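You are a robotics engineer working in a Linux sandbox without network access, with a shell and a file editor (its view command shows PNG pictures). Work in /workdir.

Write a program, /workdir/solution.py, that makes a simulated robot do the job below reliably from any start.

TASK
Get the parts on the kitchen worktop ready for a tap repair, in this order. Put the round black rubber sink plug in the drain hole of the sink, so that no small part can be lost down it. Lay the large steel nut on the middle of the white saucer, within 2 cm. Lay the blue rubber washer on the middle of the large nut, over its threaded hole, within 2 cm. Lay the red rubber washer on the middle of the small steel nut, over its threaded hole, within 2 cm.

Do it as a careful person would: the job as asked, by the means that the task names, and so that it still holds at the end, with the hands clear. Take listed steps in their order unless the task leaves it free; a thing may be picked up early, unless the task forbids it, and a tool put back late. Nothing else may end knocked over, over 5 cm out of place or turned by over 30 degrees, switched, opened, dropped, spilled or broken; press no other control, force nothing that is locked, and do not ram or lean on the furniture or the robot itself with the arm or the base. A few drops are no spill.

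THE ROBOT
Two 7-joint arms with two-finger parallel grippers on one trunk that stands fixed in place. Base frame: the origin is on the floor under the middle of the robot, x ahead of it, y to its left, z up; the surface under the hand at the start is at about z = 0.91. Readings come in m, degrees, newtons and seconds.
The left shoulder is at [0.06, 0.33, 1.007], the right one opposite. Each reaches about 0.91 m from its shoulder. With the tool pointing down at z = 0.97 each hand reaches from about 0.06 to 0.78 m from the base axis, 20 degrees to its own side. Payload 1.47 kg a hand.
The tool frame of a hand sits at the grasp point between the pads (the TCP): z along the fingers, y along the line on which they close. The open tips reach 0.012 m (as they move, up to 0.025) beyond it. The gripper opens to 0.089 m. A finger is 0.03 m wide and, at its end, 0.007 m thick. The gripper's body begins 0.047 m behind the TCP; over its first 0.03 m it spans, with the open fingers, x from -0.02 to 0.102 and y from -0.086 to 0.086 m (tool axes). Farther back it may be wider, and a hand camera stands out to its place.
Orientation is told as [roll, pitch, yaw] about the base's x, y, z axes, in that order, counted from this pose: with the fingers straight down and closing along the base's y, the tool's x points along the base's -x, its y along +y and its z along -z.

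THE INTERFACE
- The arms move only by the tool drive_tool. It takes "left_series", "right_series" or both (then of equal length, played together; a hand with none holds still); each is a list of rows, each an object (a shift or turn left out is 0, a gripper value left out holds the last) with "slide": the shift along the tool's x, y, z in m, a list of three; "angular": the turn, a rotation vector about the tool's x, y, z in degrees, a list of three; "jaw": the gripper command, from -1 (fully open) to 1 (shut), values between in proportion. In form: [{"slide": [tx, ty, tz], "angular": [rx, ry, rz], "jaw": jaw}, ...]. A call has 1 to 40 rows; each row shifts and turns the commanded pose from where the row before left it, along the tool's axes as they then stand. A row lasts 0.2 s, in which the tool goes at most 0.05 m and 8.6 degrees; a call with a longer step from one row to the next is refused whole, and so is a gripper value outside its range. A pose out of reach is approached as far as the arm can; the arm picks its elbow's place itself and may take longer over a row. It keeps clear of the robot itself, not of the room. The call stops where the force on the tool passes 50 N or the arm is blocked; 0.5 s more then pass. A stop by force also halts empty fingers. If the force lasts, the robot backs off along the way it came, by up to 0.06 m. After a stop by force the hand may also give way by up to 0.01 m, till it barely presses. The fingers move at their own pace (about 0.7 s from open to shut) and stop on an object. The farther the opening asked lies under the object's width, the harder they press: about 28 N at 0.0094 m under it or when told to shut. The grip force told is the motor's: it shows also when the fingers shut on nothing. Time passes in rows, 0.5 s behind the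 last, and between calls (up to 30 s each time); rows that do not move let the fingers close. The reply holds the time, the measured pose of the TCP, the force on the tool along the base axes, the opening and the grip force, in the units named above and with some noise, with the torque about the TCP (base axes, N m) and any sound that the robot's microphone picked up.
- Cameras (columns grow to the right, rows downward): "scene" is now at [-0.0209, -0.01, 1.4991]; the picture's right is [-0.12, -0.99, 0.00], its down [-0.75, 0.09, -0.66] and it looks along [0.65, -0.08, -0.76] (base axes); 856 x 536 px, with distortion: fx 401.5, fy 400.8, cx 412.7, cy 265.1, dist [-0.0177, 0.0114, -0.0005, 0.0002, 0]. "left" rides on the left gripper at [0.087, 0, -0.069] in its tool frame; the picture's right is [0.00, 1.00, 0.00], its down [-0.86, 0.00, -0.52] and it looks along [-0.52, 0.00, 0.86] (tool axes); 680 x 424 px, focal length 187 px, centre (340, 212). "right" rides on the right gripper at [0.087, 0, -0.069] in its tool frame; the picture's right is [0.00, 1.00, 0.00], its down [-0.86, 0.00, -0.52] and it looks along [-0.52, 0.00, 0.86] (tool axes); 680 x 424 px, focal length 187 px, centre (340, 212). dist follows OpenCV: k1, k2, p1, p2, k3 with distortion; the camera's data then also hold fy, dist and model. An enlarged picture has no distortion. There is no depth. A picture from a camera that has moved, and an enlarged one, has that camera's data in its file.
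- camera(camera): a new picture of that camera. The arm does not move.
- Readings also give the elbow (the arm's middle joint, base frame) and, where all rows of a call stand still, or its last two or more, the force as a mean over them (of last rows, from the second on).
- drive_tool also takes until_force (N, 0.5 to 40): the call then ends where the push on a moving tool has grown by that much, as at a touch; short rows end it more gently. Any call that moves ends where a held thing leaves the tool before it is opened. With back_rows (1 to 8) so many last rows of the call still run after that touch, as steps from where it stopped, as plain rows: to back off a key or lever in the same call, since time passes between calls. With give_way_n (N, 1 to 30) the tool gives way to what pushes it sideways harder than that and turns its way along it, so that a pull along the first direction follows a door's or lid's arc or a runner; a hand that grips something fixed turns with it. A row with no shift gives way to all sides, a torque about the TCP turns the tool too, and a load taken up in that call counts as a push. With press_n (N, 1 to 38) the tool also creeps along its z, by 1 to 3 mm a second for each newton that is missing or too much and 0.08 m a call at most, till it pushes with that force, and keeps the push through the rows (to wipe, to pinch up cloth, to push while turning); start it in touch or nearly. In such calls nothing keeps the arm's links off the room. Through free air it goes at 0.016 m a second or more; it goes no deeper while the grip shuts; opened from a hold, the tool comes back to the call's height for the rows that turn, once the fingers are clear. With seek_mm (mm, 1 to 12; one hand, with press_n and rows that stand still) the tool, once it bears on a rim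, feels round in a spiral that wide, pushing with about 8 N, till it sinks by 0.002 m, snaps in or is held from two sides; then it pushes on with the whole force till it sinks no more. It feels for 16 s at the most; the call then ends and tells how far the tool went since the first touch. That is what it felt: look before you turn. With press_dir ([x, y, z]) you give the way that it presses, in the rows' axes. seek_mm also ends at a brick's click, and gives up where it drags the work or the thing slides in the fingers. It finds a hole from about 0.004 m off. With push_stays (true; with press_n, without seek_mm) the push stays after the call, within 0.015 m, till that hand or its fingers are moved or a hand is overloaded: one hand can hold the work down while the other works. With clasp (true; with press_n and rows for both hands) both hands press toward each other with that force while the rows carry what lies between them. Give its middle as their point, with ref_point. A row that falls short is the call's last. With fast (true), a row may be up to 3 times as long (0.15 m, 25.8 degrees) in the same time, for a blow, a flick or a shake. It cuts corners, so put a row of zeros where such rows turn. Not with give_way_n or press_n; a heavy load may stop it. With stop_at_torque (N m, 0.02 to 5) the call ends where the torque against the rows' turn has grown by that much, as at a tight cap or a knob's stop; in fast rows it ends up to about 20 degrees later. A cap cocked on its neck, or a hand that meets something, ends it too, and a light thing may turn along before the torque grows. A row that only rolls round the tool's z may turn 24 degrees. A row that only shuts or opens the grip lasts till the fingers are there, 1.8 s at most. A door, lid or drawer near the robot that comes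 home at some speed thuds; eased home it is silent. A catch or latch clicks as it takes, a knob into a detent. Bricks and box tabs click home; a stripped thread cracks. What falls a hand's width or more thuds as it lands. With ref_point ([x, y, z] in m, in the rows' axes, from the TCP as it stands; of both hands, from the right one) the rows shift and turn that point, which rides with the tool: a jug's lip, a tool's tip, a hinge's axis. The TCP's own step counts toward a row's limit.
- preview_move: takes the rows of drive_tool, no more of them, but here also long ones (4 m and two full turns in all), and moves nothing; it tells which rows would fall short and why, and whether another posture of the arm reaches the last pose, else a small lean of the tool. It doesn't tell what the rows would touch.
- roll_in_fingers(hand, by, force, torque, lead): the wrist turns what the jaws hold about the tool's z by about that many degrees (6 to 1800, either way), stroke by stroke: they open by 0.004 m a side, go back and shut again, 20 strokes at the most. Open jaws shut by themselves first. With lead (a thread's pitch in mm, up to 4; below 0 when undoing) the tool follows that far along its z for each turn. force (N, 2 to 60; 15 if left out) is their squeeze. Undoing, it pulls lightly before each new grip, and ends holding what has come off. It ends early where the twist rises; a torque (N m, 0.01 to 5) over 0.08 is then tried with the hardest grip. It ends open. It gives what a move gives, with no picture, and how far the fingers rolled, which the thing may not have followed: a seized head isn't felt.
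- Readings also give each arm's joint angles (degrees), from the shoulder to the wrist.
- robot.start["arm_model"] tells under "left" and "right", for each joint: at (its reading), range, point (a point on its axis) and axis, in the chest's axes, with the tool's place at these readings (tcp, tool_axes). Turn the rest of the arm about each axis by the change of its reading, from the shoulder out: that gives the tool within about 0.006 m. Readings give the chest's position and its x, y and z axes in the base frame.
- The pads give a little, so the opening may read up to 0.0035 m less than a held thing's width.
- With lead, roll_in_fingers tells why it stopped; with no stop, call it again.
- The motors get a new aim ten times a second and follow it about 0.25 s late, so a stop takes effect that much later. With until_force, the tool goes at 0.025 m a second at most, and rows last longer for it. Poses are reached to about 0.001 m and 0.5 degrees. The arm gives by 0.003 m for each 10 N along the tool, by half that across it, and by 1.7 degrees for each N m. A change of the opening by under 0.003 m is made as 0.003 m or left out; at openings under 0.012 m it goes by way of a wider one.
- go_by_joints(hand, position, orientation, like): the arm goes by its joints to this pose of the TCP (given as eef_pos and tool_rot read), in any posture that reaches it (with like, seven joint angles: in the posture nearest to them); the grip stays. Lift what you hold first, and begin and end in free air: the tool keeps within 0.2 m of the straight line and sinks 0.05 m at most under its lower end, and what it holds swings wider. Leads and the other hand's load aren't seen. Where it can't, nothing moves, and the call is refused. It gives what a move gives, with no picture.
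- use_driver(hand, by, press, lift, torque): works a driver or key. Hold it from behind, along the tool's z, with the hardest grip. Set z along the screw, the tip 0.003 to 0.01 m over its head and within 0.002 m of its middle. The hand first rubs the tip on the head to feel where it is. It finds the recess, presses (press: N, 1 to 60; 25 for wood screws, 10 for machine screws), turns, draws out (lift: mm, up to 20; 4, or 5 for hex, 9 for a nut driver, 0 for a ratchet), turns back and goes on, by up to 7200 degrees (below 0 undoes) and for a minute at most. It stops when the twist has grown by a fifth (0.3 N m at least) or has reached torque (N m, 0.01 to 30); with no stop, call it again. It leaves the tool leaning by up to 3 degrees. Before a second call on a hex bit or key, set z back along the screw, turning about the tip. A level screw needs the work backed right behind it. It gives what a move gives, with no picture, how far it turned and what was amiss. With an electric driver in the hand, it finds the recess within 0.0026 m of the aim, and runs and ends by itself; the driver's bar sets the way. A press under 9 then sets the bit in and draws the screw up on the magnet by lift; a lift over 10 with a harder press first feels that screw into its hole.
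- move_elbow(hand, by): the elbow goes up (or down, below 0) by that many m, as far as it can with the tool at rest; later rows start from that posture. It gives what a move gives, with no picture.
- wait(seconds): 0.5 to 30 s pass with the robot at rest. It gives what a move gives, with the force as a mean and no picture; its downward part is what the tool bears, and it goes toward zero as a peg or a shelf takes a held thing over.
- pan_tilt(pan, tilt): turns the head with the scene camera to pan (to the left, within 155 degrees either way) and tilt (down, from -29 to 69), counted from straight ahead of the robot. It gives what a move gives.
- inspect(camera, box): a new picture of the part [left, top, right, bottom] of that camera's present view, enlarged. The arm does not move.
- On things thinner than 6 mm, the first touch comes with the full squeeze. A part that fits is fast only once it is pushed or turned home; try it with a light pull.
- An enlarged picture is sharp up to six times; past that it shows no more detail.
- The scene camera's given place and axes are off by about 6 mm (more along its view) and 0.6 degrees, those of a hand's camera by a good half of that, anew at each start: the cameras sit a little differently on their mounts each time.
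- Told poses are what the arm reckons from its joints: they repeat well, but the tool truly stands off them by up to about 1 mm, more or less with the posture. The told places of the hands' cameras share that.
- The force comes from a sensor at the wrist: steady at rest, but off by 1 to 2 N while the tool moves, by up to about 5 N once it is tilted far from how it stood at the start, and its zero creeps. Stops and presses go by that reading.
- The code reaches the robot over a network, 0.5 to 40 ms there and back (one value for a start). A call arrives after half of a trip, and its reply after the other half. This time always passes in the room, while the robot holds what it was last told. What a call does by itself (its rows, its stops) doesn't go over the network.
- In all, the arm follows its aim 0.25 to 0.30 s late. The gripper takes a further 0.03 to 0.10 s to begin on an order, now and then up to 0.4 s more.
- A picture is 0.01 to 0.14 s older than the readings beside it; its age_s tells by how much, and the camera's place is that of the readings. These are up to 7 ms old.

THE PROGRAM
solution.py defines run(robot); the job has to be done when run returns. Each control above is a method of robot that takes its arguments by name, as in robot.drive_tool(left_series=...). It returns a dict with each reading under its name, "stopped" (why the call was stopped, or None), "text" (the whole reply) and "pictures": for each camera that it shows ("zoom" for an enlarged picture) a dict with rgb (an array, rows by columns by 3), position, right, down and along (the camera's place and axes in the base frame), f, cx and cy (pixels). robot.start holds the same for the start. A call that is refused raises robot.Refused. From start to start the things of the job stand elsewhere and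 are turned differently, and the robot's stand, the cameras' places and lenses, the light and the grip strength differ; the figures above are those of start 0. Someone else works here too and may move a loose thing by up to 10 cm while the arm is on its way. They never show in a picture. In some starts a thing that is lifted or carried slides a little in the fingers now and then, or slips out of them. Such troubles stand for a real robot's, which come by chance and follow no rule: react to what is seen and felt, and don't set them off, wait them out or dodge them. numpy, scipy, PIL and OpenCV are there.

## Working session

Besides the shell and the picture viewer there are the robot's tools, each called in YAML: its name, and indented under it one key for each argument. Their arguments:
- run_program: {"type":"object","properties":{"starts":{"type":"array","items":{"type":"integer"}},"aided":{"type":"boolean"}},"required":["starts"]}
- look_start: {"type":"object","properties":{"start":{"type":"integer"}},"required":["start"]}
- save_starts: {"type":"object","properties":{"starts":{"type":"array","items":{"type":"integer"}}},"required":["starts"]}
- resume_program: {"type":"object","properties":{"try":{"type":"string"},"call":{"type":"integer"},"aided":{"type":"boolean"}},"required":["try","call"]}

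Start 0 reads:
t: 0.0
left_eef_pos: [0.345, 0.4026, 1.1622]
left_tool_rot: [0.1, 0.0, -0.1]
left_force: [0.0, 0.0, 0.0]
left_wrist_torque: [0.0, 0.0, 0.0]
left_width: 0.0888
left_grip_force: 0.1
left_joint angles: [-31.1, -32.7, 10.5, 113.6, 5.6, 98.6, 158.5]
left_elbow: [-0.0331, 0.2629, 1.281]
right_eef_pos: [0.2805, -0.4152, 1.1937]
right_tool_rot: [0.0, 0.0, 0.0]
right_force: [0.0, 0.0, 0.0]
right_wrist_torque: [0.0, 0.0, 0.0]
right_width: 0.0888
right_grip_force: 0.0
right_joint angles: [-61.1, -43.7, 18.7, 111.7, 13.6, 109.9, 137.3]
right_elbow: [-0.006, -0.1761, 1.2531]
chest position: [-0.0001, 0.0001, 1.007]
chest axes: [[1.0, 0.0, 0.0], [0.0, 1.0, 0.0], [0.0, 0.0, 1.0]]
head pan, tilt: [-7.0, 49.0]
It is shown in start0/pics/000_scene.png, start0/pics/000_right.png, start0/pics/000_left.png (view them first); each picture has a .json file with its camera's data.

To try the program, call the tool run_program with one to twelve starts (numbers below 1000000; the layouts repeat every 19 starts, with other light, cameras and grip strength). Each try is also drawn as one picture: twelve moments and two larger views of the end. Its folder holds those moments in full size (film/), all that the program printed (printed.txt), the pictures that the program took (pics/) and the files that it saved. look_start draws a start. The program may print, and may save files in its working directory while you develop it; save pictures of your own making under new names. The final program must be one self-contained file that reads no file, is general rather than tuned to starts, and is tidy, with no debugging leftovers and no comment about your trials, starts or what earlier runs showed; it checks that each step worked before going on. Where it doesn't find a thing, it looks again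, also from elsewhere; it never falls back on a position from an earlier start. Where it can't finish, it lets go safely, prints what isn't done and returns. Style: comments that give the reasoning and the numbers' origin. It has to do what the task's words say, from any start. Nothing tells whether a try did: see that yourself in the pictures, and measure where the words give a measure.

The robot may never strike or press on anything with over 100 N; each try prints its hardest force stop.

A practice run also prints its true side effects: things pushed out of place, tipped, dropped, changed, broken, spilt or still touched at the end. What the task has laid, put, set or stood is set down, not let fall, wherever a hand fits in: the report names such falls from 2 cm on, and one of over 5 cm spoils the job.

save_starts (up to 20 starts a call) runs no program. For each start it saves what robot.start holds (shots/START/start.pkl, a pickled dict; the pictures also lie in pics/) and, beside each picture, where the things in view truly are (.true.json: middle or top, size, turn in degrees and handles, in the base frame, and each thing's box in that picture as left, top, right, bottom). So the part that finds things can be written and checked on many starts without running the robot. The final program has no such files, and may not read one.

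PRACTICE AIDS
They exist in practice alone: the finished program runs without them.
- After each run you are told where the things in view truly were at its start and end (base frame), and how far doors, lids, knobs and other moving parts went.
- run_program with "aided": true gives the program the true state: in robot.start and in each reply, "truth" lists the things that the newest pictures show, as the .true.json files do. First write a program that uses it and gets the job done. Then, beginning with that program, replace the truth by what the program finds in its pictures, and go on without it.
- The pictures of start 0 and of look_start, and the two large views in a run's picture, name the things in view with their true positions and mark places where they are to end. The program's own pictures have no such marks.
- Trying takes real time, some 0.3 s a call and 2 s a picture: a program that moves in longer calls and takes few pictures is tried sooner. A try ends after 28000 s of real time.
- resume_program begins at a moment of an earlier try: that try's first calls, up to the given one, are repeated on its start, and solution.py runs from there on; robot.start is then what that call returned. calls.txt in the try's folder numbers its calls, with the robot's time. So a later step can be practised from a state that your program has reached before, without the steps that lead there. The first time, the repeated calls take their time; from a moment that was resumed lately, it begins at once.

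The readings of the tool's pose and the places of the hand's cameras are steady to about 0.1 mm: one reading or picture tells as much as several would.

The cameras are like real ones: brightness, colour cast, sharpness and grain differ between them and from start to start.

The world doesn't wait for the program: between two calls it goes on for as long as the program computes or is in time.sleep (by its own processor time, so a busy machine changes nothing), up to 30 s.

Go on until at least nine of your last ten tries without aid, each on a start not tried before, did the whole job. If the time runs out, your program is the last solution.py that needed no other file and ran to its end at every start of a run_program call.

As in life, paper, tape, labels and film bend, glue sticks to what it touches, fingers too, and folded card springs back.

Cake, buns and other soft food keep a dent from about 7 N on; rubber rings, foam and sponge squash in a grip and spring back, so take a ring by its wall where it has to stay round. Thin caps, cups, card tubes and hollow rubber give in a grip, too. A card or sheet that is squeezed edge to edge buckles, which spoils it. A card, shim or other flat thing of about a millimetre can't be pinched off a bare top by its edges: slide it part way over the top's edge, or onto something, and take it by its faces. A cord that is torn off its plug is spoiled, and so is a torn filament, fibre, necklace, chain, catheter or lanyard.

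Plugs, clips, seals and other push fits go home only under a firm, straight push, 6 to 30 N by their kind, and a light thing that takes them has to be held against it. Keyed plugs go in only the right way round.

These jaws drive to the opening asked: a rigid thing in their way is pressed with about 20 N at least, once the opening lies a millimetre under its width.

```bash
cd /workdir; ls -laR . | head -50; cat start0/pics/*.json; nproc; python3 -c "import cv2, scipy, numpy; print(cv2.__version__, scipy.__version__, numpy.__version__)"; pip list 2>/dev/null
```

```text
.:
total 16
drwxr-xr-x  4 agent agent 4096 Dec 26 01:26 .
drwxr-xr-x 22 root  root  4096 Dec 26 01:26 ..
drwxr-xr-x  2 agent agent 4096 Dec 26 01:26 pics
drwxr-xr-x  3 agent agent 4096 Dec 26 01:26 start0

./pics:
total 8
drwxr-xr-x 2 agent agent 4096 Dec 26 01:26 .
drwxr-xr-x 4 agent agent 4096 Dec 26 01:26 ..

./start0:
total 12
drwxr-xr-x 3 agent agent 4096 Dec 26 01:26 .
drwxr-xr-x 4 agent agent 4096 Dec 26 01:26 ..
drwxr-xr-x 2 agent agent 4096 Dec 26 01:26 pics

./start0/pics:
total 1436
drwxr-xr-x 2 agent agent   4096 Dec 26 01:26 .
drwxr-xr-x 3 agent agent   4096 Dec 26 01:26 ..
-rw-r--r-- 1 agent agent    195 Jan  1  1970 000_left.json
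-rw-r--r-- 1 agent agent 307412 Jan  1  1970 000_left.png
-rw-r--r-- 1 agent agent    196 Jan  1  1970 000_right.json
-rw-r--r-- 1 agent agent 435701 Jan  1  1970 000_right.png
-rw-r--r-- 1 agent agent    277 Jan  1  1970 000_scene.json
-rw-r--r-- 1 agent agent 699076 Jan  1  1970 000_scene.png
{"position": [0.2584, 0.4036, 1.2312], "right": [0.0012, 1.0, 0.0012], "down": [0.8551, -0.0016, 0.5184], "along": [0.5184, 0.0005, -0.8551], "f": 186.8, "cx": 340.0, "cy": 212.0, "age_s": 0.019}{"position": [0.1935, -0.4151, 1.2628], "right": [-0.0004, 1.0, 0.0002], "down": [0.8552, 0.0003, 0.5182], "along": [0.5182, 0.0004, -0.8552], "f": 186.8, "cx": 340.0, "cy": 212.0, "age_s": 0.045}{"position": [-0.0209, -0.01, 1.4991], "right": [-0.1222, -0.9925, 0.0], "down": [-0.7494, 0.0923, -0.6557], "along": [0.6508, -0.0802, -0.755], "f": 401.5, "cx": 412.7, "cy": 265.1, "fy": 400.8, "dist": [-0.0177, 0.0114, -0.0005, 0.0002, 0], "model": "radial", "age_s": 0.019}2
4.12.0 1.16.1 2.3.5
```

View /workdir/start0/pics/000_scene.png

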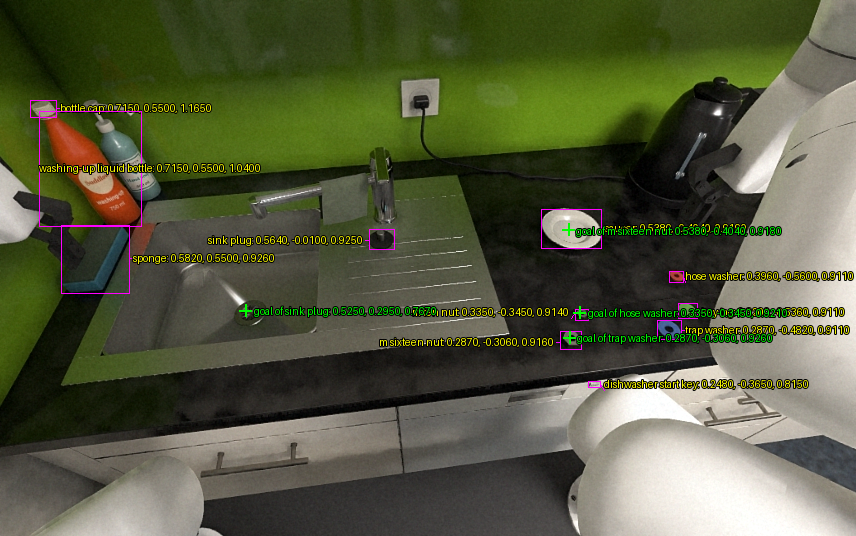

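View /workdir/start0/pics/000_right.png

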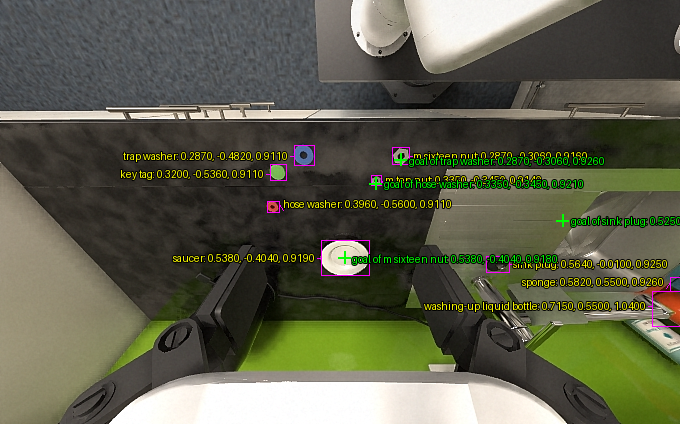

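View /workdir/start0/pics/000_left.png

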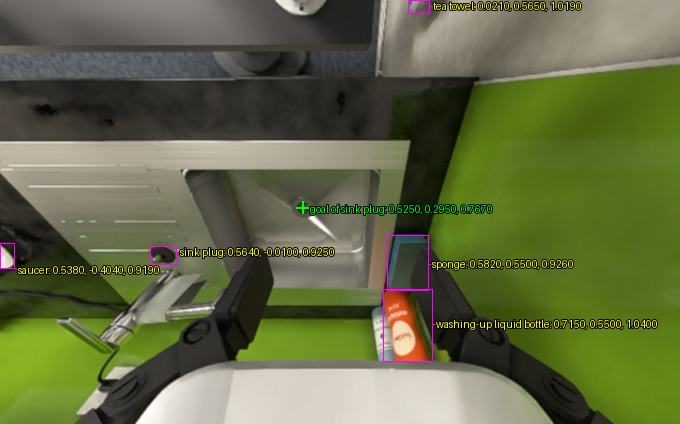

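save_starts:
  starts: [0,1,2,3,4,5,6,7,8,9,10,11,12,13,14,15,16,17,18]

```text
shots/0: start.pkl, pics/000_scene.true.json, pics/000_right.true.json, pics/000_left.true.json
shots/1: start.pkl, pics/000_scene.true.json, pics/000_right.true.json, pics/000_left.true.json
shots/2: start.pkl, pics/000_scene.true.json, pics/000_right.true.json, pics/000_left.true.json
shots/3: start.pkl, pics/000_scene.true.json, pics/000_right.true.json, pics/000_left.true.json
shots/4: start.pkl, pics/000_scene.true.json, pics/000_right.true.json, pics/000_left.true.json
shots/5: start.pkl, pics/000_scene.true.json, pics/000_right.true.json, pics/000_left.true.json
shots/6: start.pkl, pics/000_scene.true.json, pics/000_right.true.json, pics/000_left.true.json
shots/7: start.pkl, pics/000_scene.true.json, pics/000_right.true.json, pics/000_left.true.json
shots/8: start.pkl, pics/000_scene.true.json, pics/000_right.true.json, pics/000_left.true.json
shots/9: start.pkl, pics/000_scene.true.json, pics/000_right.true.json, pics/000_left.true.json
shots/10: start.pkl, pics/000_scene.true.json, pics/000_right.true.json, pics/000_left.true.json
shots/11: start.pkl, pics/000_scene.true.json, pics/000_right.true.json, pics/000_left.true.json
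shots/12: start.pkl, pics/000_scene.true.json, pics/000_right.true.json, pics/000_left.true.json
shots/13: start.pkl, pics/000_scene.true.json, pics/000_right.true.json, pics/000_left.true.json
shots/14: start.pkl, pics/000_scene.true.json, pics/000_right.true.json, pics/000_left.true.json
shots/15: start.pkl, pics/000_scene.true.json, pics/000_right.true.json, pics/000_left.true.json
shots/16: start.pkl, pics/000_scene.true.json, pics/000_right.true.json, pics/000_left.true.json
shots/17: start.pkl, pics/000_scene.true.json, pics/000_right.true.json, pics/000_left.true.json
shots/18: start.pkl, pics/000_scene.true.json, pics/000_right.true.json, pics/000_left.true.json
```

```bash
cd /workdir; ls shots/0 shots/0/pics; cat shots/0/pics/000_scene.true.json; echo; python3 -c "
import pickle
s=pickle.load(open('shots/0/start.pkl','rb'))
for k,v in s.items():
    if k=='pictures':
        for c,p in v.items(): print(c,{a:(b if a!='rgb' else b.shape) for a,b in p.items()})
    else: print(k,repr(v))
"
```

```text
shots/0:
pics
start.pkl

shots/0/pics:
000_left.json
000_left.png
000_left.true.json
000_right.json
000_right.png
000_right.true.json
000_scene.json
000_scene.png
000_scene.true.json
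{"time_s": 0.0, "things": [{"name": "sink plug", "centre": [0.564, -0.01, 0.925], "size": [0.054, 0.054, 0.026], "yaw": -97.0, "tilt": 0, "foot_top_z": [0.912, 0.938], "box": [369, 229, 394, 249]}, {"name": "sink outlet", "top": [0.525, 0.295, 0.767], "size": [0.024, 0.024], "yaw": -90.0}, {"name": "m sixteen nut", "centre": [0.287, -0.306, 0.916], "size": [0.029, 0.025, 0.013], "yaw": -129.0, "tilt": 0, "foot_top_z": [0.91, 0.923], "box": [560, 331, 581, 349]}, {"name": "saucer", "centre": [0.538, -0.404, 0.919], "size": [0.12, 0.12, 0.018], "yaw": -86.0, "tilt": 0, "foot_top_z": [0.91, 0.928], "box": [541, 209, 601, 248]}, {"name": "trap washer", "centre": [0.287, -0.482, 0.911], "size": [0.036, 0.034, 0.003], "yaw": -51.0, "tilt": 0, "foot_top_z": [0.91, 0.913], "box": [657, 320, 681, 339]}, {"name": "hose washer", "centre": [0.396, -0.56, 0.911], "size": [0.024, 0.023, 0.003], "yaw": -19.0, "tilt": 0, "foot_top_z": [0.91, 0.913], "box": [669, 271, 683, 282]}, {"name": "m ten nut", "centre": [0.335, -0.345, 0.914], "size": [0.018, 0.016, 0.008], "yaw": -28.0, "tilt": 0, "foot_top_z": [0.91, 0.918], "box": [575, 309, 588, 320]}, {"name": "key tag", "centre": [0.32, -0.536, 0.911], "size": [0.032, 0.032, 0.003], "yaw": 0.0, "tilt": 0, "foot_top_z": [0.91, 0.913], "box": [678, 303, 697, 318]}, {"name": "sponge", "centre": [0.582, 0.55, 0.926], "corners": [[0.656, 0.579, 0.927], [0.508, 0.579, 0.925], [0.508, 0.521, 0.927], [0.656, 0.521, 0.927]], "top_z": 0.942, "box": [61, 225, 129, 293]}, {"name": "dishwasher start key", "centre": [0.248, -0.365, 0.815], "handles": [[0.245, -0.365, 0.815]], "moves": "slides", "axis": [1.0, 0.0, 0.0], "now": -0.0, "shut_open": [0.0, 0.003], "box": [588, 381, 600, 387]}, {"name": "tea towel", "centre": [0.021, 0.565, 1.019], "corners": [[-0.007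, 0.596, 1.1], [-0.036, 0.522, 0.903], [0.046, 0.483, 1.228], [0.1, 0.563, 0.67]], "top_z": 1.408, "own_corners": [[0.029, 0.598, 0.643], [0.017, 0.54, 0.647], [-0.019, 0.55, 1.242], [0.023, 0.599, 1.228]], "lies_open": 0.04}, {"name": "bottle cap", "centre": [0.715, 0.55, 1.165], "size": [0.028, 0.028, 0.016], "yaw": -48.0, "tilt": 0, "foot_top_z": [1.157, 1.173], "box": [30, 100, 56, 117]}, {"name": "washing-up liquid bottle", "centre": [0.715, 0.55, 1.04], "size": [0.072, 0.061, 0.26], "yaw": -48.0, "tilt": 0, "foot_top_z": [0.91, 1.17], "box": [39, 111, 141, 226]}]}
stopped None
text 't: 0.0\nleft_eef_pos: [0.345, 0.4026, 1.1622]\nleft_tool_rot: [0.1, 0.0, -0.1]\nleft_force: [0.0, 0.0, 0.0]\nleft_wrist_torque: [0.0, 0.0, 0.0]\nleft_width: 0.0888\nleft_grip_force: 0.1\nleft_joint angles: [-31.1, -32.7, 10.5, 113.6, 5.6, 98.6, 158.5]\nleft_elbow: [-0.0331, 0.2629, 1.281]\nright_eef_pos: [0.2805, -0.4152, 1.1937]\nright_tool_rot: [0.0, 0.0, 0.0]\nright_force: [0.0, 0.0, 0.0]\nright_wrist_torque: [0.0, 0.0, 0.0]\nright_width: 0.0888\nright_grip_force: 0.0\nright_joint angles: [-61.1, -43.7, 18.7, 111.7, 13.6, 109.9, 137.3]\nright_elbow: [-0.006, -0.1761, 1.2531]\nchest position: [-0.0001, 0.0001, 1.007]\nchest axes: [[1.0, 0.0, 0.0], [0.0, 1.0, 0.0], [0.0, 0.0, 1.0]]\nhead pan, tilt: [-7.0, 49.0]'
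t 0.0
left_eef_pos [0.345, 0.4026, 1.1622]
left_tool_rot [0.1, 0.0, -0.1]
left_force [0.0, 0.0, 0.0]
left_wrist_torque [0.0, 0.0, 0.0]
left_width 0.0888
left_grip_force 0.1
left_joint angles [-31.1, -32.7, 10.5, 113.6, 5.6, 98.6, 158.5]
left_elbow [-0.0331, 0.2629, 1.281]
right_eef_pos [0.2805, -0.4152, 1.1937]
right_tool_rot [0.0, 0.0, 0.0]
right_force [0.0, 0.0, 0.0]
right_wrist_torque [0.0, 0.0, 0.0]
right_width 0.0888
right_grip_force 0.0
right_joint angles [-61.1, -43.7, 18.7, 111.7, 13.6, 109.9, 137.3]
right_elbow [-0.006, -0.1761, 1.2531]
chest position [-0.0001, 0.0001, 1.007]
chest axes [[1.0, 0.0, 0.0], [0.0, 1.0, 0.0], [0.0, 0.0, 1.0]]
head pan, tilt [-7.0, 49.0]
scene {'position': array([-0.0209, -0.01  ,  1.4991]), 'right': array([-0.1222, -0.9925,  0.    ]), 'down': array([-0.7494,  0.0923, -0.6557]), 'along': array([ 0.6508, -0.0802, -0.755 ]), 'f': 401.5, 'cx': 412.7, 'cy': 265.1, 'fy': 400.8, 'dist': array([-0.0177,  0.0114, -0.0005,  0.0002,  0.    ]), 'model': 'radial', 'age_s': 0.019, 'rgb': (536, 856, 3)}
right {'position': array([ 0.1935, -0.4151,  1.2628]), 'right': array([-4.e-04,  1.e+00,  2.e-04]), 'down': array([8.552e-01, 3.000e-04, 5.182e-01]), 'along': array([ 5.182e-01,  4.000e-04, -8.552e-01]), 'f': 186.8, 'cx': 340.0, 'cy': 212.0, 'age_s': 0.045, 'rgb': (424, 680, 3)}
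left {'position': array([0.2584, 0.4036, 1.2312]), 'right': array([0.0012, 1.    , 0.0012]), 'down': array([ 0.8551, -0.0016,  0.5184]), 'along': array([ 5.184e-01,  5.000e-04, -8.551e-01]), 'f': 186.8, 'cx': 340.0, 'cy': 212.0, 'age_s': 0.019, 'rgb': (424, 680, 3)}
arm_model {'left': {'at': [-31.06, -32.69, 10.48, 113.59, 5.63, 98.59, 158.53], 'range': [[-175.0, 175.0], [-116.0, 118.0], [-175.0, 175.0], [-3.0, 181.0], [-175.0, 175.0], [-95.0, 178.0], [-175.0, 175.0]], 'point': [[0.06, 0.33, 0.0], [0.06, 0.33, 0.0], [-0.0755, 0.2484, 0.2466], [-0.0334, 0.2626, 0.2745], [0.274, 0.3746, 0.402], [0.274, 0.3746, 0.402], [0.3448, 0.4024, 0.305]], 'axis': [[0.0, 0.0, -1.0], [-0.5159, 0.8566, 0.0], [0.4626, 0.2786, -0.8416], [-0.3762, 0.9213, 0.0982], [-0.9208, -0.3601, -0.1498], [-0.3643, 0.9313, 0.0012], [0.0001, -0.0012, 1.0]], 'slides': [False, False, False, False, False, False, False], 'tcp': [0.3448, 0.4025, 0.1553], 'tool_axes': [[-1.0, 0.0019, 0.0001], [0.0019, 1.0, 0.0012], [-0.0001, 0.0012, -1.0]]}, 'right': {'at': [-61.14, -43.7, 18.69, 111.74, 13.61, 109.9, 137.32], 'range': [[-175.0, 175.0], [-116.0, 118.0], [-175.0, 175.0], [-3.0, 181.0], [-175.0, 175.0], [-95.0, 178.0], [-175.0, 175.0]], 'point': [[0.06, -0.33, 0.0], [0.06, -0.33, 0.0], [-0.0377, -0.1527, 0.2118], [-0.0056, -0.1761, 0.2462], [0.2247, -0.3637, 0.4335], [0.2247, -0.3637, 0.4335], [0.2805, -0.4152, 0.3365]], 'axis': [[0.0, 0.0, 1.0], [0.8758, 0.4827, 0.0], [-0.3335, 0.605, 0.723], [0.7178, 0.6601, -0.2214], [0.6913, -0.6376, 0.3401], [0.678, 0.7351, -0.0001], [-0.0002, 0.0001, -1.0]], 'slides': [False, False, False, False, False, False, False], 'tcp': [0.2805, -0.4152, 0.1867], 'tool_axes': [[-1.0, 0.0001, 0.0002], [0.0001, 1.0, 0.0001], [-0.0002, 0.0001, -1.0]]}}
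```

```bash
cd /workdir; mkdir -p dev; cat > dev/mont.py <<'E'
import pickle,numpy as np,cv2
ims=[]
for i in range(19):
    s=pickle.load(open(f'shots/{i}/start.pkl','rb'))
    im=np.ascontiguousarray(s['pictures']['scene']['rgb'][:,:,::-1])
    cv2.putText(im,str(i),(10,30),0,1,(0,255,255),2)
    ims.append(im)
ims.append(np.zeros_like(ims[0]))
for k in range(5):
    a=ims[4*k:4*k+4]
    cv2.imwrite(f'dev/m{k}.png',np.vstack([np.hstack(a[:2]),np.hstack(a[2:])]))
E
python3 dev/mont.py
```

```text
(no output)
```

View /workdir/dev/m0.png

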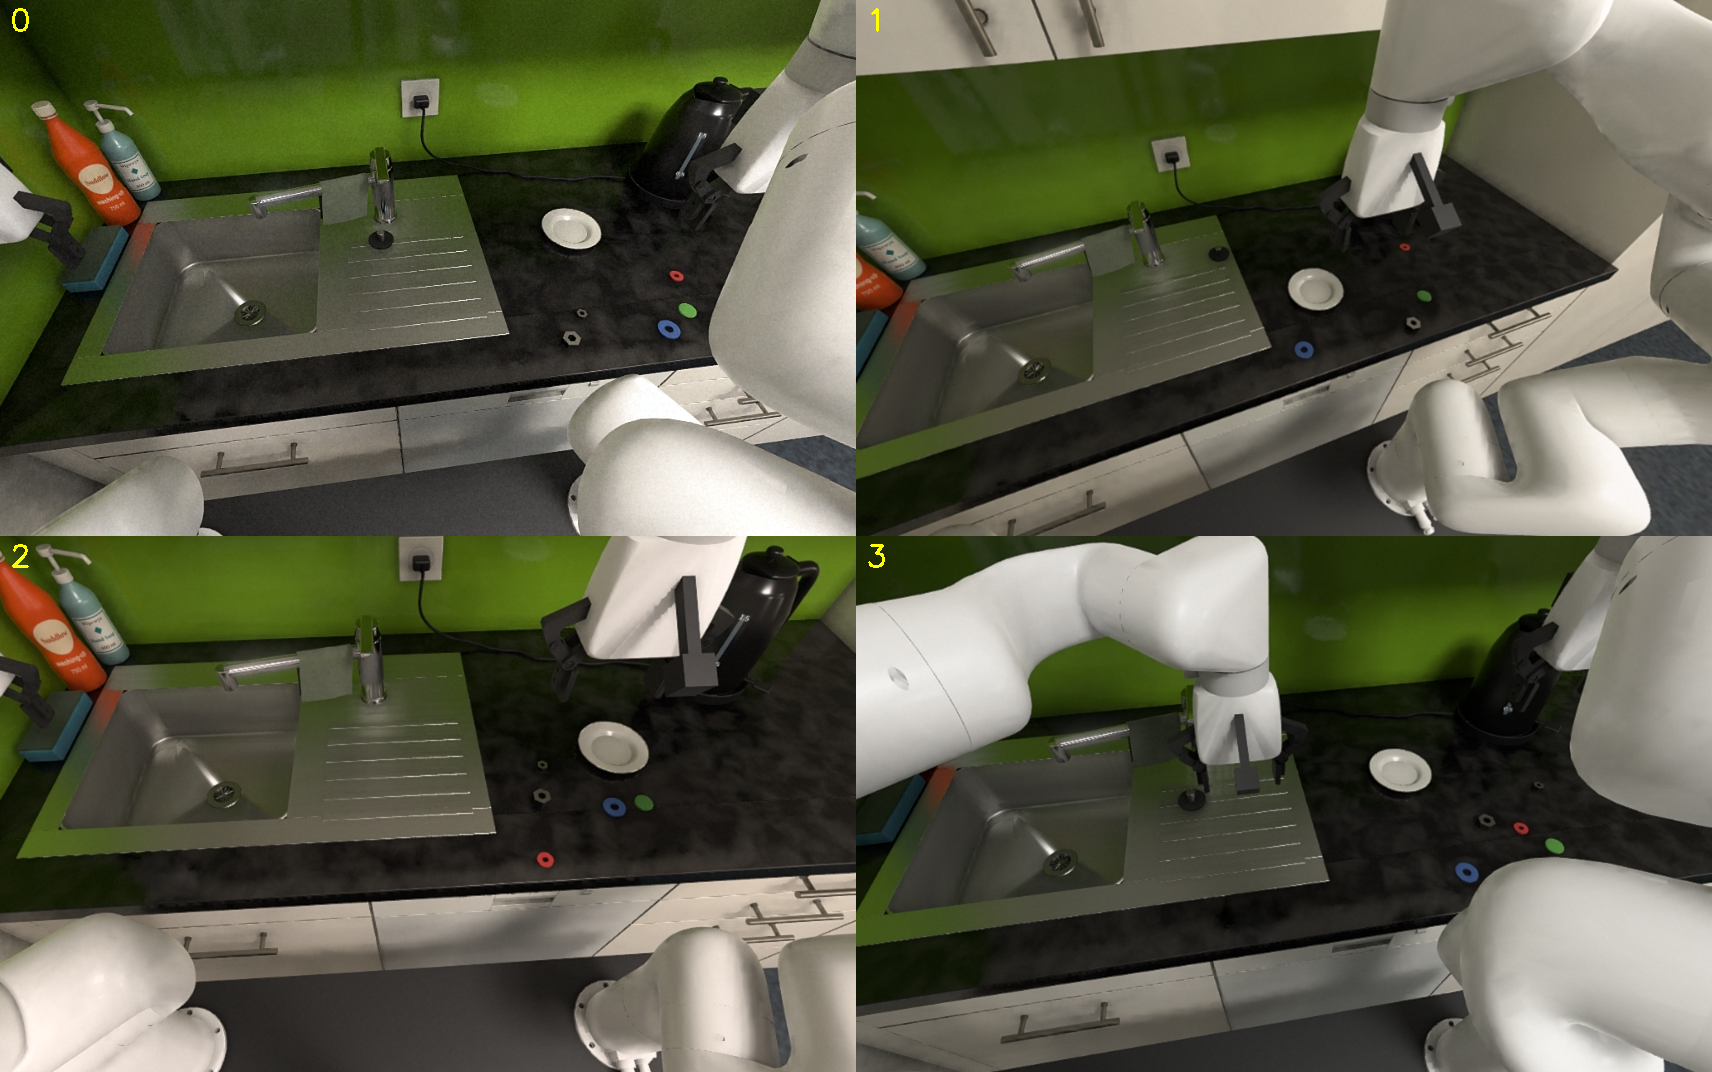

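View /workdir/dev/m1.png

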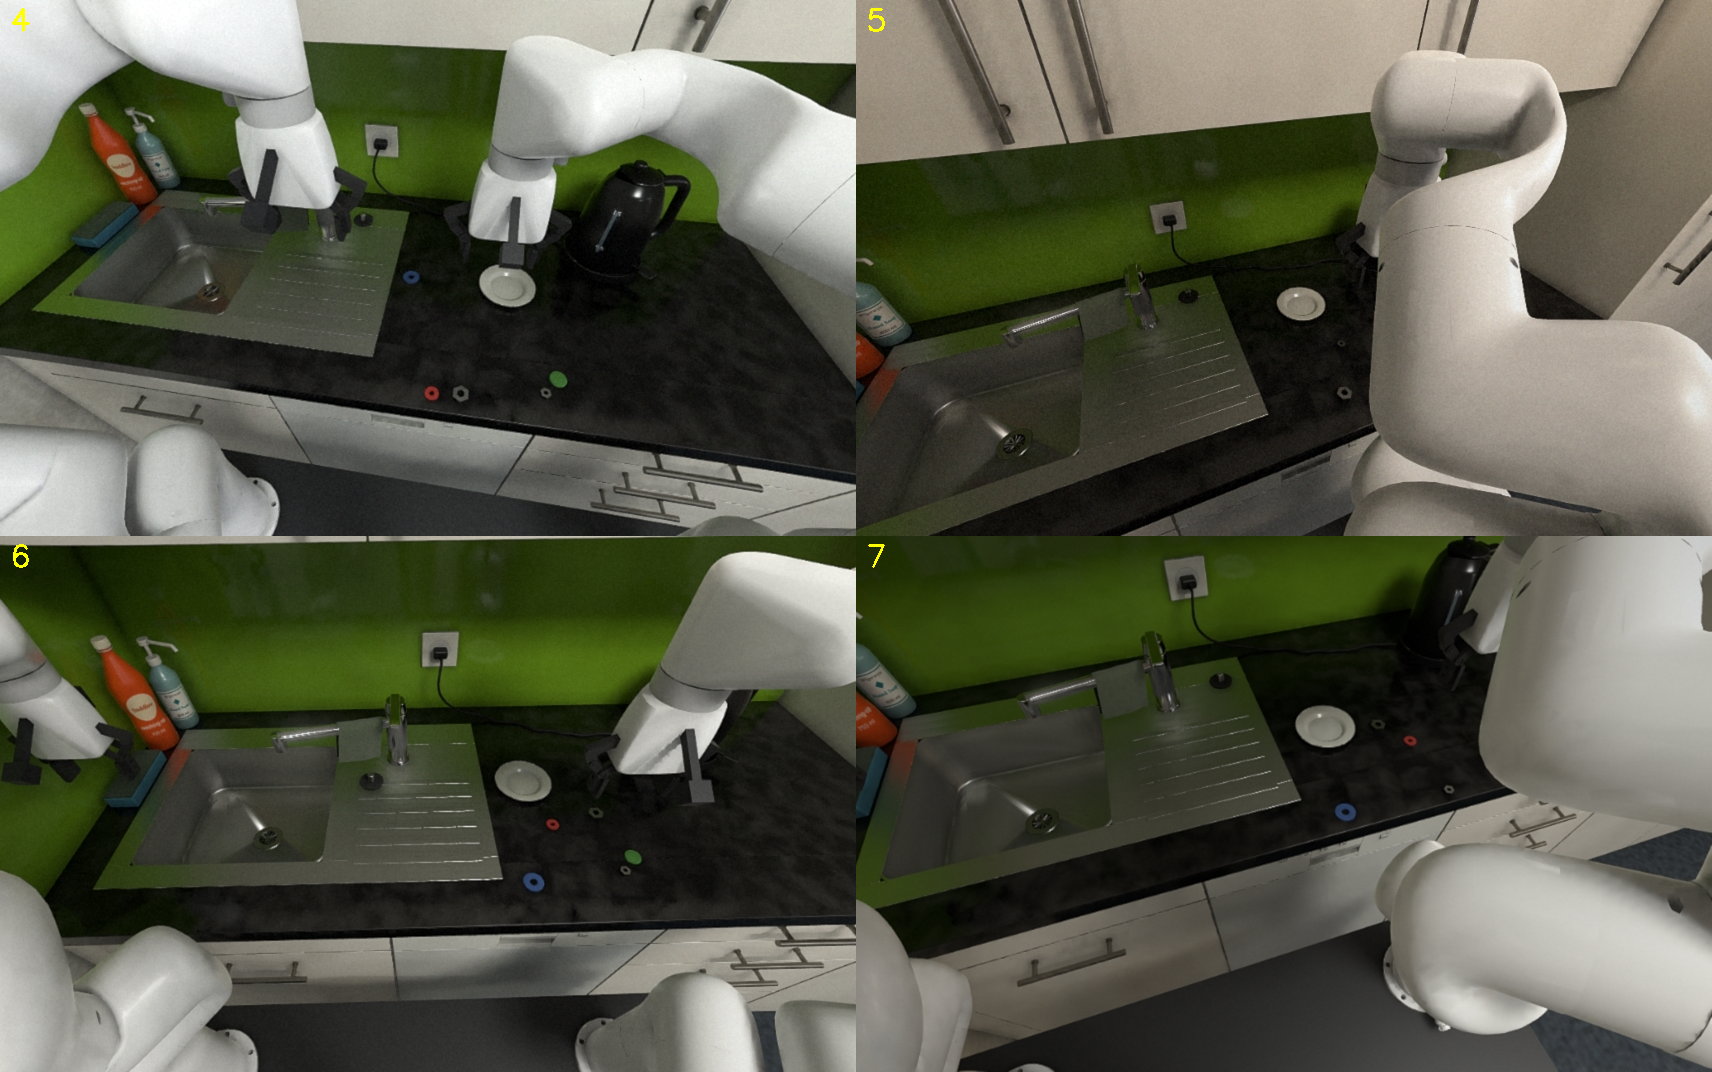

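```bash
cd /workdir; cat > dev/tab.py <<'E'
import pickle,json,numpy as np,collections
T=collections.defaultdict(dict)
for i in range(19):
    s=pickle.load(open(f'shots/{i}/start.pkl','rb'))
    print(i,s['left_eef_pos'],s['left_tool_rot'],s['right_eef_pos'],s['right_tool_rot'],s['head pan, tilt'],s['chest position'], s['pictures']['scene']['position'], s['pictures']['right']['f'])
    for c in ['scene','left','right']:
        for t in json.load(open(f'shots/{i}/pics/000_{c}.true.json'))['things']:
            T[t['name']][i]=t
for n,d in T.items():
    print(n,len(d))
    if n in('sink plug','sink outlet','m sixteen nut','saucer','trap washer','hose washer','m ten nut','key tag'):
        for i,t in sorted(d.items()): print('   ',i,t.get('centre',t.get('top')),t.get('size'),t.get('yaw'),t.get('foot_top_z'))
E
python3 dev/tab.py
```

```text
0 [0.345, 0.4026, 1.1622] [0.1, 0.0, -0.1] [0.2805, -0.4152, 1.1937] [0.0, 0.0, 0.0] [-7.0, 49.0] [-0.0001, 0.0001, 1.007] [-0.0209 -0.01    1.4991] 186.8
1 [0.3445, 0.4024, 1.1838] [-0.2, 0.0, 0.2] [0.2688, -0.2854, 1.2025] [0.0, 0.0, -0.2] [-20.1, 45.2] [-0.0, 0.0001, 1.007] [-0.0219 -0.0293  1.5046] 186.8
2 [0.4237, 0.4972, 1.0939] [0.0, 0.1, 0.0] [0.3159, -0.2306, 1.202] [0.1, -0.1, 0.0] [-3.7, 54.6] [0.0001, -0.0003, 1.007] [-0.0263 -0.0049  1.4914] 186.8
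3 [0.3899, -0.0363, 1.0933] [0.1, 0.0, 0.0] [0.3609, -0.4221, 1.2024] [0.0, 0.0, 0.0] [-8.8, 48.9] [-0.0001, 0.0001, 1.007] [-0.0212 -0.0125  1.4992] 186.8
4 [0.3312, 0.2101, 1.2048] [0.1, 0.0, 0.4] [0.3873, -0.0545, 1.1362] [-0.1, -0.1, -0.1] [9.2, 45.3] [0.0001, 0.0003, 1.007] [-0.0179  0.0137  1.5045] 186.8
5 [0.3448, 0.4029, 1.1381] [0.0, -0.1, -0.1] [0.3106, -0.3433, 1.2023] [0.0, 0.0, 0.0] [-20.9, 37.2] [0.0001, -0.0, 1.0069] [-0.0165 -0.0326  1.517 ] 186.8
6 [0.4249, 0.4948, 1.0941] [0.0, 0.0, 0.1] [0.343, -0.3102, 1.1191] [0.1, 0.0, 0.0] [-1.6, 48.6] [-0.0, 0.0001, 1.0069] [-0.0199 -0.0023  1.4996] 186.8
7 [0.4481, 0.4322, 1.094] [0.0, -0.1, -0.2] [0.3201, -0.4271, 1.1689] [0.0, -0.2, 0.0] [-17.7, 53.9] [0.0001, -0.0002, 1.0071] [-0.0289 -0.0233  1.4924] 186.8
8 [0.3184, -0.0368, 1.1575] [0.0, 0.0, 0.0] [0.3989, -0.5282, 1.1967] [-0.1, 0.0, 0.0] [-16.7, 58.2] [-0.0001, 0.0, 1.0069] [-0.0332 -0.0206  1.4868] 186.8
9 [0.3448, 0.4029, 1.1369] [0.0, 0.0, 0.0] [0.3362, -0.4698, 1.1471] [0.0, 0.0, 0.0] [-21.7, 56.3] [-0.0002, -0.0, 1.007] [-0.0332 -0.0274  1.4892] 186.8
10 [0.4305, 0.4823, 1.2061] [0.0, 0.0, 0.0] [0.3499, -0.3035, 1.1154] [0.1, 0.0, 0.0] [-15.9, 51.4] [0.0001, -0.0, 1.0069] [-0.0257 -0.0218  1.4958] 186.8
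11 [0.448, 0.4292, 1.0939] [0.0, 0.0, 0.0] [0.341, -0.4953, 1.1998] [0.0, 0.0, 0.0] [-15.2, 50.7] [-0.0001, 0.0, 1.007] [-0.0247 -0.021   1.4968] 186.8
12 [0.3179, 0.0424, 1.1498] [0.1, 0.0, 0.1] [0.3074, -0.2428, 1.2105] [0.0, 0.0, 0.0] [-3.3, 37.9] [-0.0001, -0.0, 1.0071] [-0.0111 -0.0052  1.5159] 186.8
13 [0.4237, 0.4971, 1.1381] [0.2, 0.0, -0.1] [0.2742, -0.2792, 1.2221] [0.0, 0.0, 0.1] [-17.4, 42.4] [0.0001, -0.0001, 1.0071] [-0.0183 -0.0262  1.5089] 186.8
14 [0.3203, -0.0247, 1.1707] [0.0, 0.0, 0.1] [0.329, -0.3753, 1.1265] [0.0, 0.0, 0.0] [-1.6, 43.8] [0.0001, 0.0001, 1.007] [-0.0155 -0.0025  1.5067] 186.8
15 [0.3907, 0.0321, 1.0938] [0.0, 0.0, 0.0] [0.4107, -0.4568, 1.1194] [0.0, 0.0, 0.0] [-16.8, 47.9] [-0.0, 0.0, 1.0069] [-0.0227 -0.0239  1.5007] 186.8
16 [0.3198, 0.0167, 1.2204] [-0.1, 0.0, 0.0] [0.2903, -0.2626, 1.2031] [0.1, 0.1, 0.0] [-5.2, 41.3] [-0.0001, 0.0, 1.0071] [-0.0139 -0.008   1.5105] 186.8
17 [0.4336, 0.4746, 1.094] [0.0, 0.0, -0.1] [0.3739, -0.3638, 1.1308] [0.1, -0.2, 0.0] [-16.0, 50.3] [-0.0, 0.0, 1.0071] [-0.0247 -0.0223  1.4972] 186.8
18 [0.3566, 0.4396, 1.128] [0.0, 0.0, 0.0] [0.3847, 0.0739, 1.0939] [0.0, 0.0, 0.0] [38.0, 46.3] [-0.0001, 0.0001, 1.0071] [-0.0355  0.0519  1.503 ] 186.8
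sink plug 19
    0 [0.564, -0.01, 0.925] [0.054, 0.054, 0.026] -97.0 [0.912, 0.938]
    1 [0.602, -0.128, 0.925] [0.054, 0.054, 0.026] 114.0 [0.912, 0.938]
    2 [0.714, 0.096, 0.925] [0.054, 0.054, 0.026] -53.0 [0.912, 0.938]
    3 [0.52, 0.051, 0.925] [0.054, 0.054, 0.026] -70.0 [0.912, 0.938]
    4 [0.707, 0.254, 0.925] [0.054, 0.054, 0.026] 180.0 [0.912, 0.938]
    5 [0.693, -0.082, 0.925] [0.054, 0.054, 0.026] -66.0 [0.912, 0.938]
    6 [0.562, 0.084, 0.925] [0.054, 0.054, 0.026] -64.0 [0.912, 0.938]
    7 [0.73, -0.151, 0.925] [0.054, 0.054, 0.026] -170.0 [0.912, 0.938]
    8 [0.733, 0.071, 0.925] [0.054, 0.054, 0.026] 35.0 [0.912, 0.938]
    9 [0.559, -0.168, 0.925] [0.054, 0.054, 0.026] -106.0 [0.912, 0.938]
    10 [0.656, -0.083, 0.925] [0.054, 0.054, 0.026] 63.0 [0.912, 0.938]
    11 [0.78, -0.046, 0.925] [0.054, 0.054, 0.026] -125.0 [0.912, 0.938]
    12 [0.735, 0.205, 0.925] [0.054, 0.054, 0.026] -30.0 [0.912, 0.938]
    13 [0.762, 0.093, 0.925] [0.054, 0.054, 0.026] 35.0 [0.912, 0.938]
    14 [0.511, -0.094, 0.925] [0.054, 0.054, 0.026] 31.0 [0.912, 0.938]
    15 [0.697, -0.124, 0.925] [0.054, 0.054, 0.026] -14.0 [0.912, 0.938]
    16 [0.614, 0.09, 0.925] [0.054, 0.054, 0.026] 62.0 [0.912, 0.938]
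    17 [0.579, -0.025, 0.925] [0.054, 0.054, 0.026] 16.0 [0.912, 0.938]
    18 [0.711, 0.64, 0.925] [0.054, 0.054, 0.026] 126.0 [0.912, 0.938]
sink outlet 19
    0 [0.525, 0.295, 0.767] [0.024, 0.024] -90.0 None
    1 [0.525, 0.345, 0.767] [0.024, 0.024] -90.0 None
    2 [0.525, 0.345, 0.767] [0.024, 0.024] -90.0 None
    3 [0.525, 0.345, 0.767] [0.024, 0.024] -90.0 None
    4 [0.525, 0.645, 0.767] [0.024, 0.024] -90.0 None
    5 [0.525, 0.345, 0.767] [0.024, 0.024] -90.0 None
    6 [0.525, 0.345, 0.767] [0.024, 0.024] -90.0 None
    7 [0.575, 0.295, 0.767] [0.024, 0.024] -90.0 None
    8 [0.525, 0.345, 0.767] [0.024, 0.024] -90.0 None
    9 [0.525, 0.295, 0.767] [0.024, 0.024] -90.0 None
    10 [0.525, 0.345, 0.767] [0.024, 0.024] -90.0 None
    11 [0.575, 0.295, 0.767] [0.024, 0.024] -90.0 None
    12 [0.525, 0.445, 0.767] [0.024, 0.024] -90.0 None
    13 [0.575, 0.345, 0.767] [0.024, 0.024] -90.0 None
    14 [0.525, 0.345, 0.767] [0.024, 0.024] -90.0 None
    15 [0.575, 0.345, 0.767] [0.024, 0.024] -90.0 None
    16 [0.575, 0.345, 0.767] [0.024, 0.024] -90.0 None
    17 [0.525, 0.345, 0.767] [0.024, 0.024] -90.0 None
    18 [0.525, 0.945, 0.767] [0.024, 0.024] -90.0 None
m sixteen nut 19
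    0 [0.287, -0.306, 0.916] [0.029, 0.025, 0.013] -129.0 [0.91, 0.923]
    1 [0.262, -0.445, 0.916] [0.029, 0.025, 0.013] -7.0 [0.91, 0.923]
    2 [0.373, -0.243, 0.916] [0.029, 0.025, 0.013] 148.0 [0.91, 0.923]
    3 [0.383, -0.463, 0.916] [0.029, 0.025, 0.013] -160.0 [0.91, 0.923]
    4 [0.262, -0.026, 0.916] [0.029, 0.025, 0.013] -92.0 [0.91, 0.923]
    5 [0.298, -0.31, 0.916] [0.029, 0.025, 0.013] 167.0 [0.91, 0.923]
    6 [0.453, -0.371, 0.916] [0.029, 0.025, 0.013] -59.0 [0.91, 0.923]
    7 [0.49, -0.422, 0.916] [0.029, 0.025, 0.013] 166.0 [0.91, 0.923]
    8 [0.26, -0.281, 0.916] [0.029, 0.025, 0.013] 24.0 [0.91, 0.923]
    9 [0.255, -0.561, 0.916] [0.029, 0.025, 0.013] -64.0 [0.91, 0.923]
    10 [0.501, -0.205, 0.916] [0.029, 0.025, 0.013] -156.0 [0.91, 0.923]
    11 [0.329, -0.493, 0.916] [0.029, 0.025, 0.013] -1.0 [0.91, 0.923]
    12 [0.375, -0.476, 0.916] [0.029, 0.025, 0.013] -140.0 [0.91, 0.923]
    13 [0.587, -0.327, 0.916] [0.029, 0.025, 0.013] 178.0 [0.91, 0.923]
    14 [0.276, -0.333, 0.916] [0.029, 0.025, 0.013] -53.0 [0.91, 0.923]
    15 [0.604, -0.207, 0.916] [0.029, 0.025, 0.013] 68.0 [0.91, 0.923]
    16 [0.447, -0.215, 0.916] [0.029, 0.025, 0.013] 65.0 [0.91, 0.923]
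    17 [0.448, -0.228, 0.916] [0.029, 0.025, 0.013] 121.0 [0.91, 0.923]
    18 [0.369, 0.414, 0.916] [0.029, 0.025, 0.013] 80.0 [0.91, 0.923]
saucer 19
    0 [0.538, -0.404, 0.919] [0.12, 0.12, 0.018] -86.0 [0.91, 0.928]
    1 [0.413, -0.299, 0.919] [0.12, 0.12, 0.018] 168.0 [0.91, 0.928]
    2 [0.47, -0.392, 0.919] [0.12, 0.12, 0.018] 152.0 [0.91, 0.928]
    3 [0.53, -0.358, 0.919] [0.12, 0.12, 0.018] -29.0 [0.91, 0.928]
    4 [0.524, -0.112, 0.919] [0.12, 0.12, 0.018] 166.0 [0.91, 0.928]
    5 [0.558, -0.339, 0.919] [0.12, 0.12, 0.018] -119.0 [0.91, 0.928]
    6 [0.547, -0.244, 0.919] [0.12, 0.12, 0.018] -69.0 [0.91, 0.928]
    7 [0.517, -0.317, 0.919] [0.12, 0.12, 0.018] -166.0 [0.91, 0.928]
    8 [0.532, -0.236, 0.919] [0.12, 0.12, 0.018] -137.0 [0.91, 0.928]
    9 [0.305, -0.3, 0.919] [0.12, 0.12, 0.018] -179.0 [0.91, 0.928]
    10 [0.54, -0.328, 0.919] [0.12, 0.12, 0.018] 154.0 [0.91, 0.928]
    11 [0.583, -0.391, 0.919] [0.12, 0.12, 0.018] -8.0 [0.91, 0.928]
    12 [0.567, -0.277, 0.919] [0.12, 0.12, 0.018] 173.0 [0.91, 0.928]
    13 [0.475, -0.524, 0.919] [0.12, 0.12, 0.018] -93.0 [0.91, 0.928]
    14 [0.53, -0.371, 0.919] [0.12, 0.12, 0.018] 63.0 [0.91, 0.928]
    15 [0.437, -0.241, 0.919] [0.12, 0.12, 0.018] 121.0 [0.91, 0.928]
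    16 [0.509, -0.558, 0.919] [0.12, 0.12, 0.018] -33.0 [0.91, 0.928]
    17 [0.531, -0.45, 0.919] [0.12, 0.12, 0.018] -102.0 [0.91, 0.928]
    18 [0.553, 0.377, 0.919] [0.12, 0.12, 0.018] 63.0 [0.91, 0.928]
trap washer 19
    0 [0.287, -0.482, 0.911] [0.036, 0.034, 0.003] -51.0 [0.91, 0.913]
    1 [0.287, -0.216, 0.911] [0.036, 0.034, 0.003] 119.0 [0.91, 0.913]
    2 [0.351, -0.359, 0.911] [0.036, 0.034, 0.003] -56.0 [0.91, 0.913]
    3 [0.294, -0.384, 0.911] [0.036, 0.034, 0.003] -60.0 [0.91, 0.913]
    4 [0.526, 0.099, 0.911] [0.036, 0.034, 0.003] -140.0 [0.91, 0.913]
    5 [0.283, -0.432, 0.911] [0.036, 0.034, 0.003] -11.0 [0.91, 0.913]
    6 [0.307, -0.213, 0.911] [0.036, 0.034, 0.003] -79.0 [0.91, 0.913]
    7 [0.316, -0.274, 0.911] [0.036, 0.034, 0.003] -55.0 [0.91, 0.913]
    8 [0.369, -0.392, 0.911] [0.036, 0.034, 0.003] 124.0 [0.91, 0.913]
    9 [0.273, -0.387, 0.911] [0.036, 0.034, 0.003] -84.0 [0.91, 0.913]
    10 [0.44, -0.286, 0.911] [0.036, 0.034, 0.003] -86.0 [0.91, 0.913]
    11 [0.354, -0.234, 0.911] [0.036, 0.034, 0.003] -29.0 [0.91, 0.913]
    12 [0.371, -0.102, 0.911] [0.036, 0.034, 0.003] -92.0 [0.91, 0.913]
    13 [0.475, -0.341, 0.911] [0.036, 0.034, 0.003] -54.0 [0.91, 0.913]
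    14 [0.38, -0.26, 0.911] [0.036, 0.034, 0.003] -66.0 [0.91, 0.913]
    15 [0.403, -0.349, 0.911] [0.036, 0.034, 0.003] -45.0 [0.91, 0.913]
    16 [0.359, -0.245, 0.911] [0.036, 0.034, 0.003] -47.0 [0.91, 0.913]
    17 [0.488, -0.287, 0.911] [0.036, 0.034, 0.003] 16.0 [0.91, 0.913]
    18 [0.443, 0.339, 0.911] [0.036, 0.034, 0.003] 31.0 [0.91, 0.913]
hose washer 19
    0 [0.396, -0.56, 0.911] [0.024, 0.023, 0.003] -19.0 [0.91, 0.913]
    1 [0.469, -0.575, 0.911] [0.024, 0.023, 0.003] 154.0 [0.91, 0.913]
    2 [0.264, -0.225, 0.911] [0.024, 0.023, 0.003] -105.0 [0.91, 0.913]
    3 [0.364, -0.522, 0.911] [0.024, 0.023, 0.003] 147.0 [0.91, 0.913]
    4 [0.26, 0.023, 0.911] [0.024, 0.023, 0.003] 147.0 [0.91, 0.913]
    5 [0.316, -0.501, 0.911] [0.024, 0.023, 0.003] 100.0 [0.91, 0.913]
    6 [0.434, -0.281, 0.911] [0.024, 0.023, 0.003] 34.0 [0.91, 0.913]
    7 [0.437, -0.469, 0.911] [0.024, 0.023, 0.003] -67.0 [0.91, 0.913]
    8 [0.285, -0.577, 0.911] [0.024, 0.023, 0.003] 95.0 [0.91, 0.913]
    9 [0.294, -0.674, 0.911] [0.024, 0.023, 0.003] -159.0 [0.91, 0.913]
    10 [0.318, -0.239, 0.911] [0.024, 0.023, 0.003] 130.0 [0.91, 0.913]
    11 [0.385, -0.595, 0.911] [0.024, 0.023, 0.003] 133.0 [0.91, 0.913]
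    12 [0.376, -0.352, 0.911] [0.024, 0.023, 0.003] -159.0 [0.91, 0.913]
    13 [0.376, -0.305, 0.911] [0.024, 0.023, 0.003] -1.0 [0.91, 0.913]
    14 [0.279, -0.296, 0.911] [0.024, 0.023, 0.003] 77.0 [0.91, 0.913]
    15 [0.303, -0.329, 0.911] [0.024, 0.023, 0.003] -52.0 [0.91, 0.913]
    16 [0.332, -0.515, 0.911] [0.024, 0.023, 0.003] 49.0 [0.91, 0.913]
    17 [0.41, -0.561, 0.911] [0.024, 0.023, 0.003] -68.0 [0.91, 0.913]
    18 [0.469, 0.097, 0.911] [0.024, 0.023, 0.003] 93.0 [0.91, 0.913]
m ten nut 19
    0 [0.335, -0.345, 0.914] [0.018, 0.016, 0.008] -28.0 [0.91, 0.918]
    1 [0.537, -0.444, 0.914] [0.018, 0.016, 0.008] 151.0 [0.91, 0.918]
    2 [0.441, -0.261, 0.914] [0.018, 0.016, 0.008] 135.0 [0.91, 0.918]
    3 [0.452, -0.61, 0.914] [0.018, 0.016, 0.008] 119.0 [0.91, 0.918]
    4 [0.287, -0.171, 0.914] [0.018, 0.016, 0.008] -23.0 [0.91, 0.918]
    5 [0.412, -0.37, 0.914] [0.018, 0.016, 0.008] -21.0 [0.91, 0.918]
    6 [0.322, -0.381, 0.914] [0.018, 0.016, 0.008] -119.0 [0.91, 0.918]
    7 [0.302, -0.471, 0.914] [0.018, 0.016, 0.008] -31.0 [0.91, 0.918]
    8 [0.347, -0.339, 0.914] [0.018, 0.016, 0.008] 57.0 [0.91, 0.918]
    9 [0.471, -0.625, 0.914] [0.018, 0.016, 0.008] -111.0 [0.91, 0.918]
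    10 [0.514, -0.519, 0.914] [0.018, 0.016, 0.008] 35.0 [0.91, 0.918]
    11 [0.478, -0.45, 0.914] [0.018, 0.016, 0.008] -147.0 [0.91, 0.918]
    12 [0.299, -0.524, 0.914] [0.018, 0.016, 0.008] 87.0 [0.91, 0.918]
    13 [0.386, -0.333, 0.914] [0.018, 0.016, 0.008] -95.0 [0.91, 0.918]
    14 [0.524, -0.216, 0.914] [0.018, 0.016, 0.008] -62.0 [0.91, 0.918]
    15 [0.396, -0.568, 0.914] [0.018, 0.016, 0.008] -5.0 [0.91, 0.918]
    16 [0.306, -0.347, 0.914] [0.018, 0.016, 0.008] 161.0 [0.91, 0.918]
    17 [0.537, -0.293, 0.914] [0.018, 0.016, 0.008] -73.0 [0.91, 0.918]
    18 [0.54, 0.106, 0.914] [0.018, 0.016, 0.008] 86.0 [0.91, 0.918]
key tag 19
    0 [0.32, -0.536, 0.911] [0.032, 0.032, 0.003] 0.0 [0.91, 0.913]
    1 [0.32, -0.519, 0.911] [0.032, 0.032, 0.003] 0.0 [0.91, 0.913]
    2 [0.357, -0.41, 0.911] [0.032, 0.032, 0.003] 0.0 [0.91, 0.913]
    3 [0.32, -0.558, 0.911] [0.032, 0.032, 0.003] 0.0 [0.91, 0.913]
    4 [0.32, -0.197, 0.911] [0.032, 0.032, 0.003] 0.0 [0.91, 0.913]
    5 [0.32, -0.447, 0.911] [0.032, 0.032, 0.003] 0.0 [0.91, 0.913]
    6 [0.354, -0.41, 0.911] [0.032, 0.032, 0.003] 0.0 [0.91, 0.913]
    7 [0.37, -0.637, 0.911] [0.032, 0.032, 0.003] 0.0 [0.91, 0.913]
    8 [0.32, -0.46, 0.911] [0.032, 0.032, 0.003] 0.0 [0.91, 0.913]
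    9 [0.32, -0.576, 0.911] [0.032, 0.032, 0.003] 0.0 [0.91, 0.913]
    10 [0.32, -0.56, 0.911] [0.032, 0.032, 0.003] 0.0 [0.91, 0.913]
    11 [0.37, -0.51, 0.911] [0.032, 0.032, 0.003] 0.0 [0.91, 0.913]
    12 [0.32, -0.494, 0.911] [0.032, 0.032, 0.003] 0.0 [0.91, 0.913]
    13 [0.37, -0.449, 0.911] [0.032, 0.032, 0.003] 0.0 [0.91, 0.913]
    14 [0.32, -0.439, 0.911] [0.032, 0.032, 0.003] 0.0 [0.91, 0.913]
    15 [0.37, -0.498, 0.911] [0.032, 0.032, 0.003] 0.0 [0.91, 0.913]
    16 [0.37, -0.519, 0.911] [0.032, 0.032, 0.003] 0.0 [0.91, 0.913]
    17 [0.32, -0.538, 0.911] [0.032, 0.032, 0.003] 0.0 [0.91, 0.913]
    18 [0.412, 0.19, 0.911] [0.032, 0.032, 0.003] 0.0 [0.91, 0.913]
sponge 11
dishwasher start key 18
tea towel 5
bottle cap 4
washing-up liquid bottle 10
dish cloth 14
soap pump 6
hand soap bottle 6
tap lever 11
kettle lid 8
kettle 6
kettle switch 7
kettle cord 3
kettle base 3
dishwasher rinse key 3
dishwasher quick key 3
dishwasher eco key 3
dishwasher power key 2
cutlery drawer 1
```

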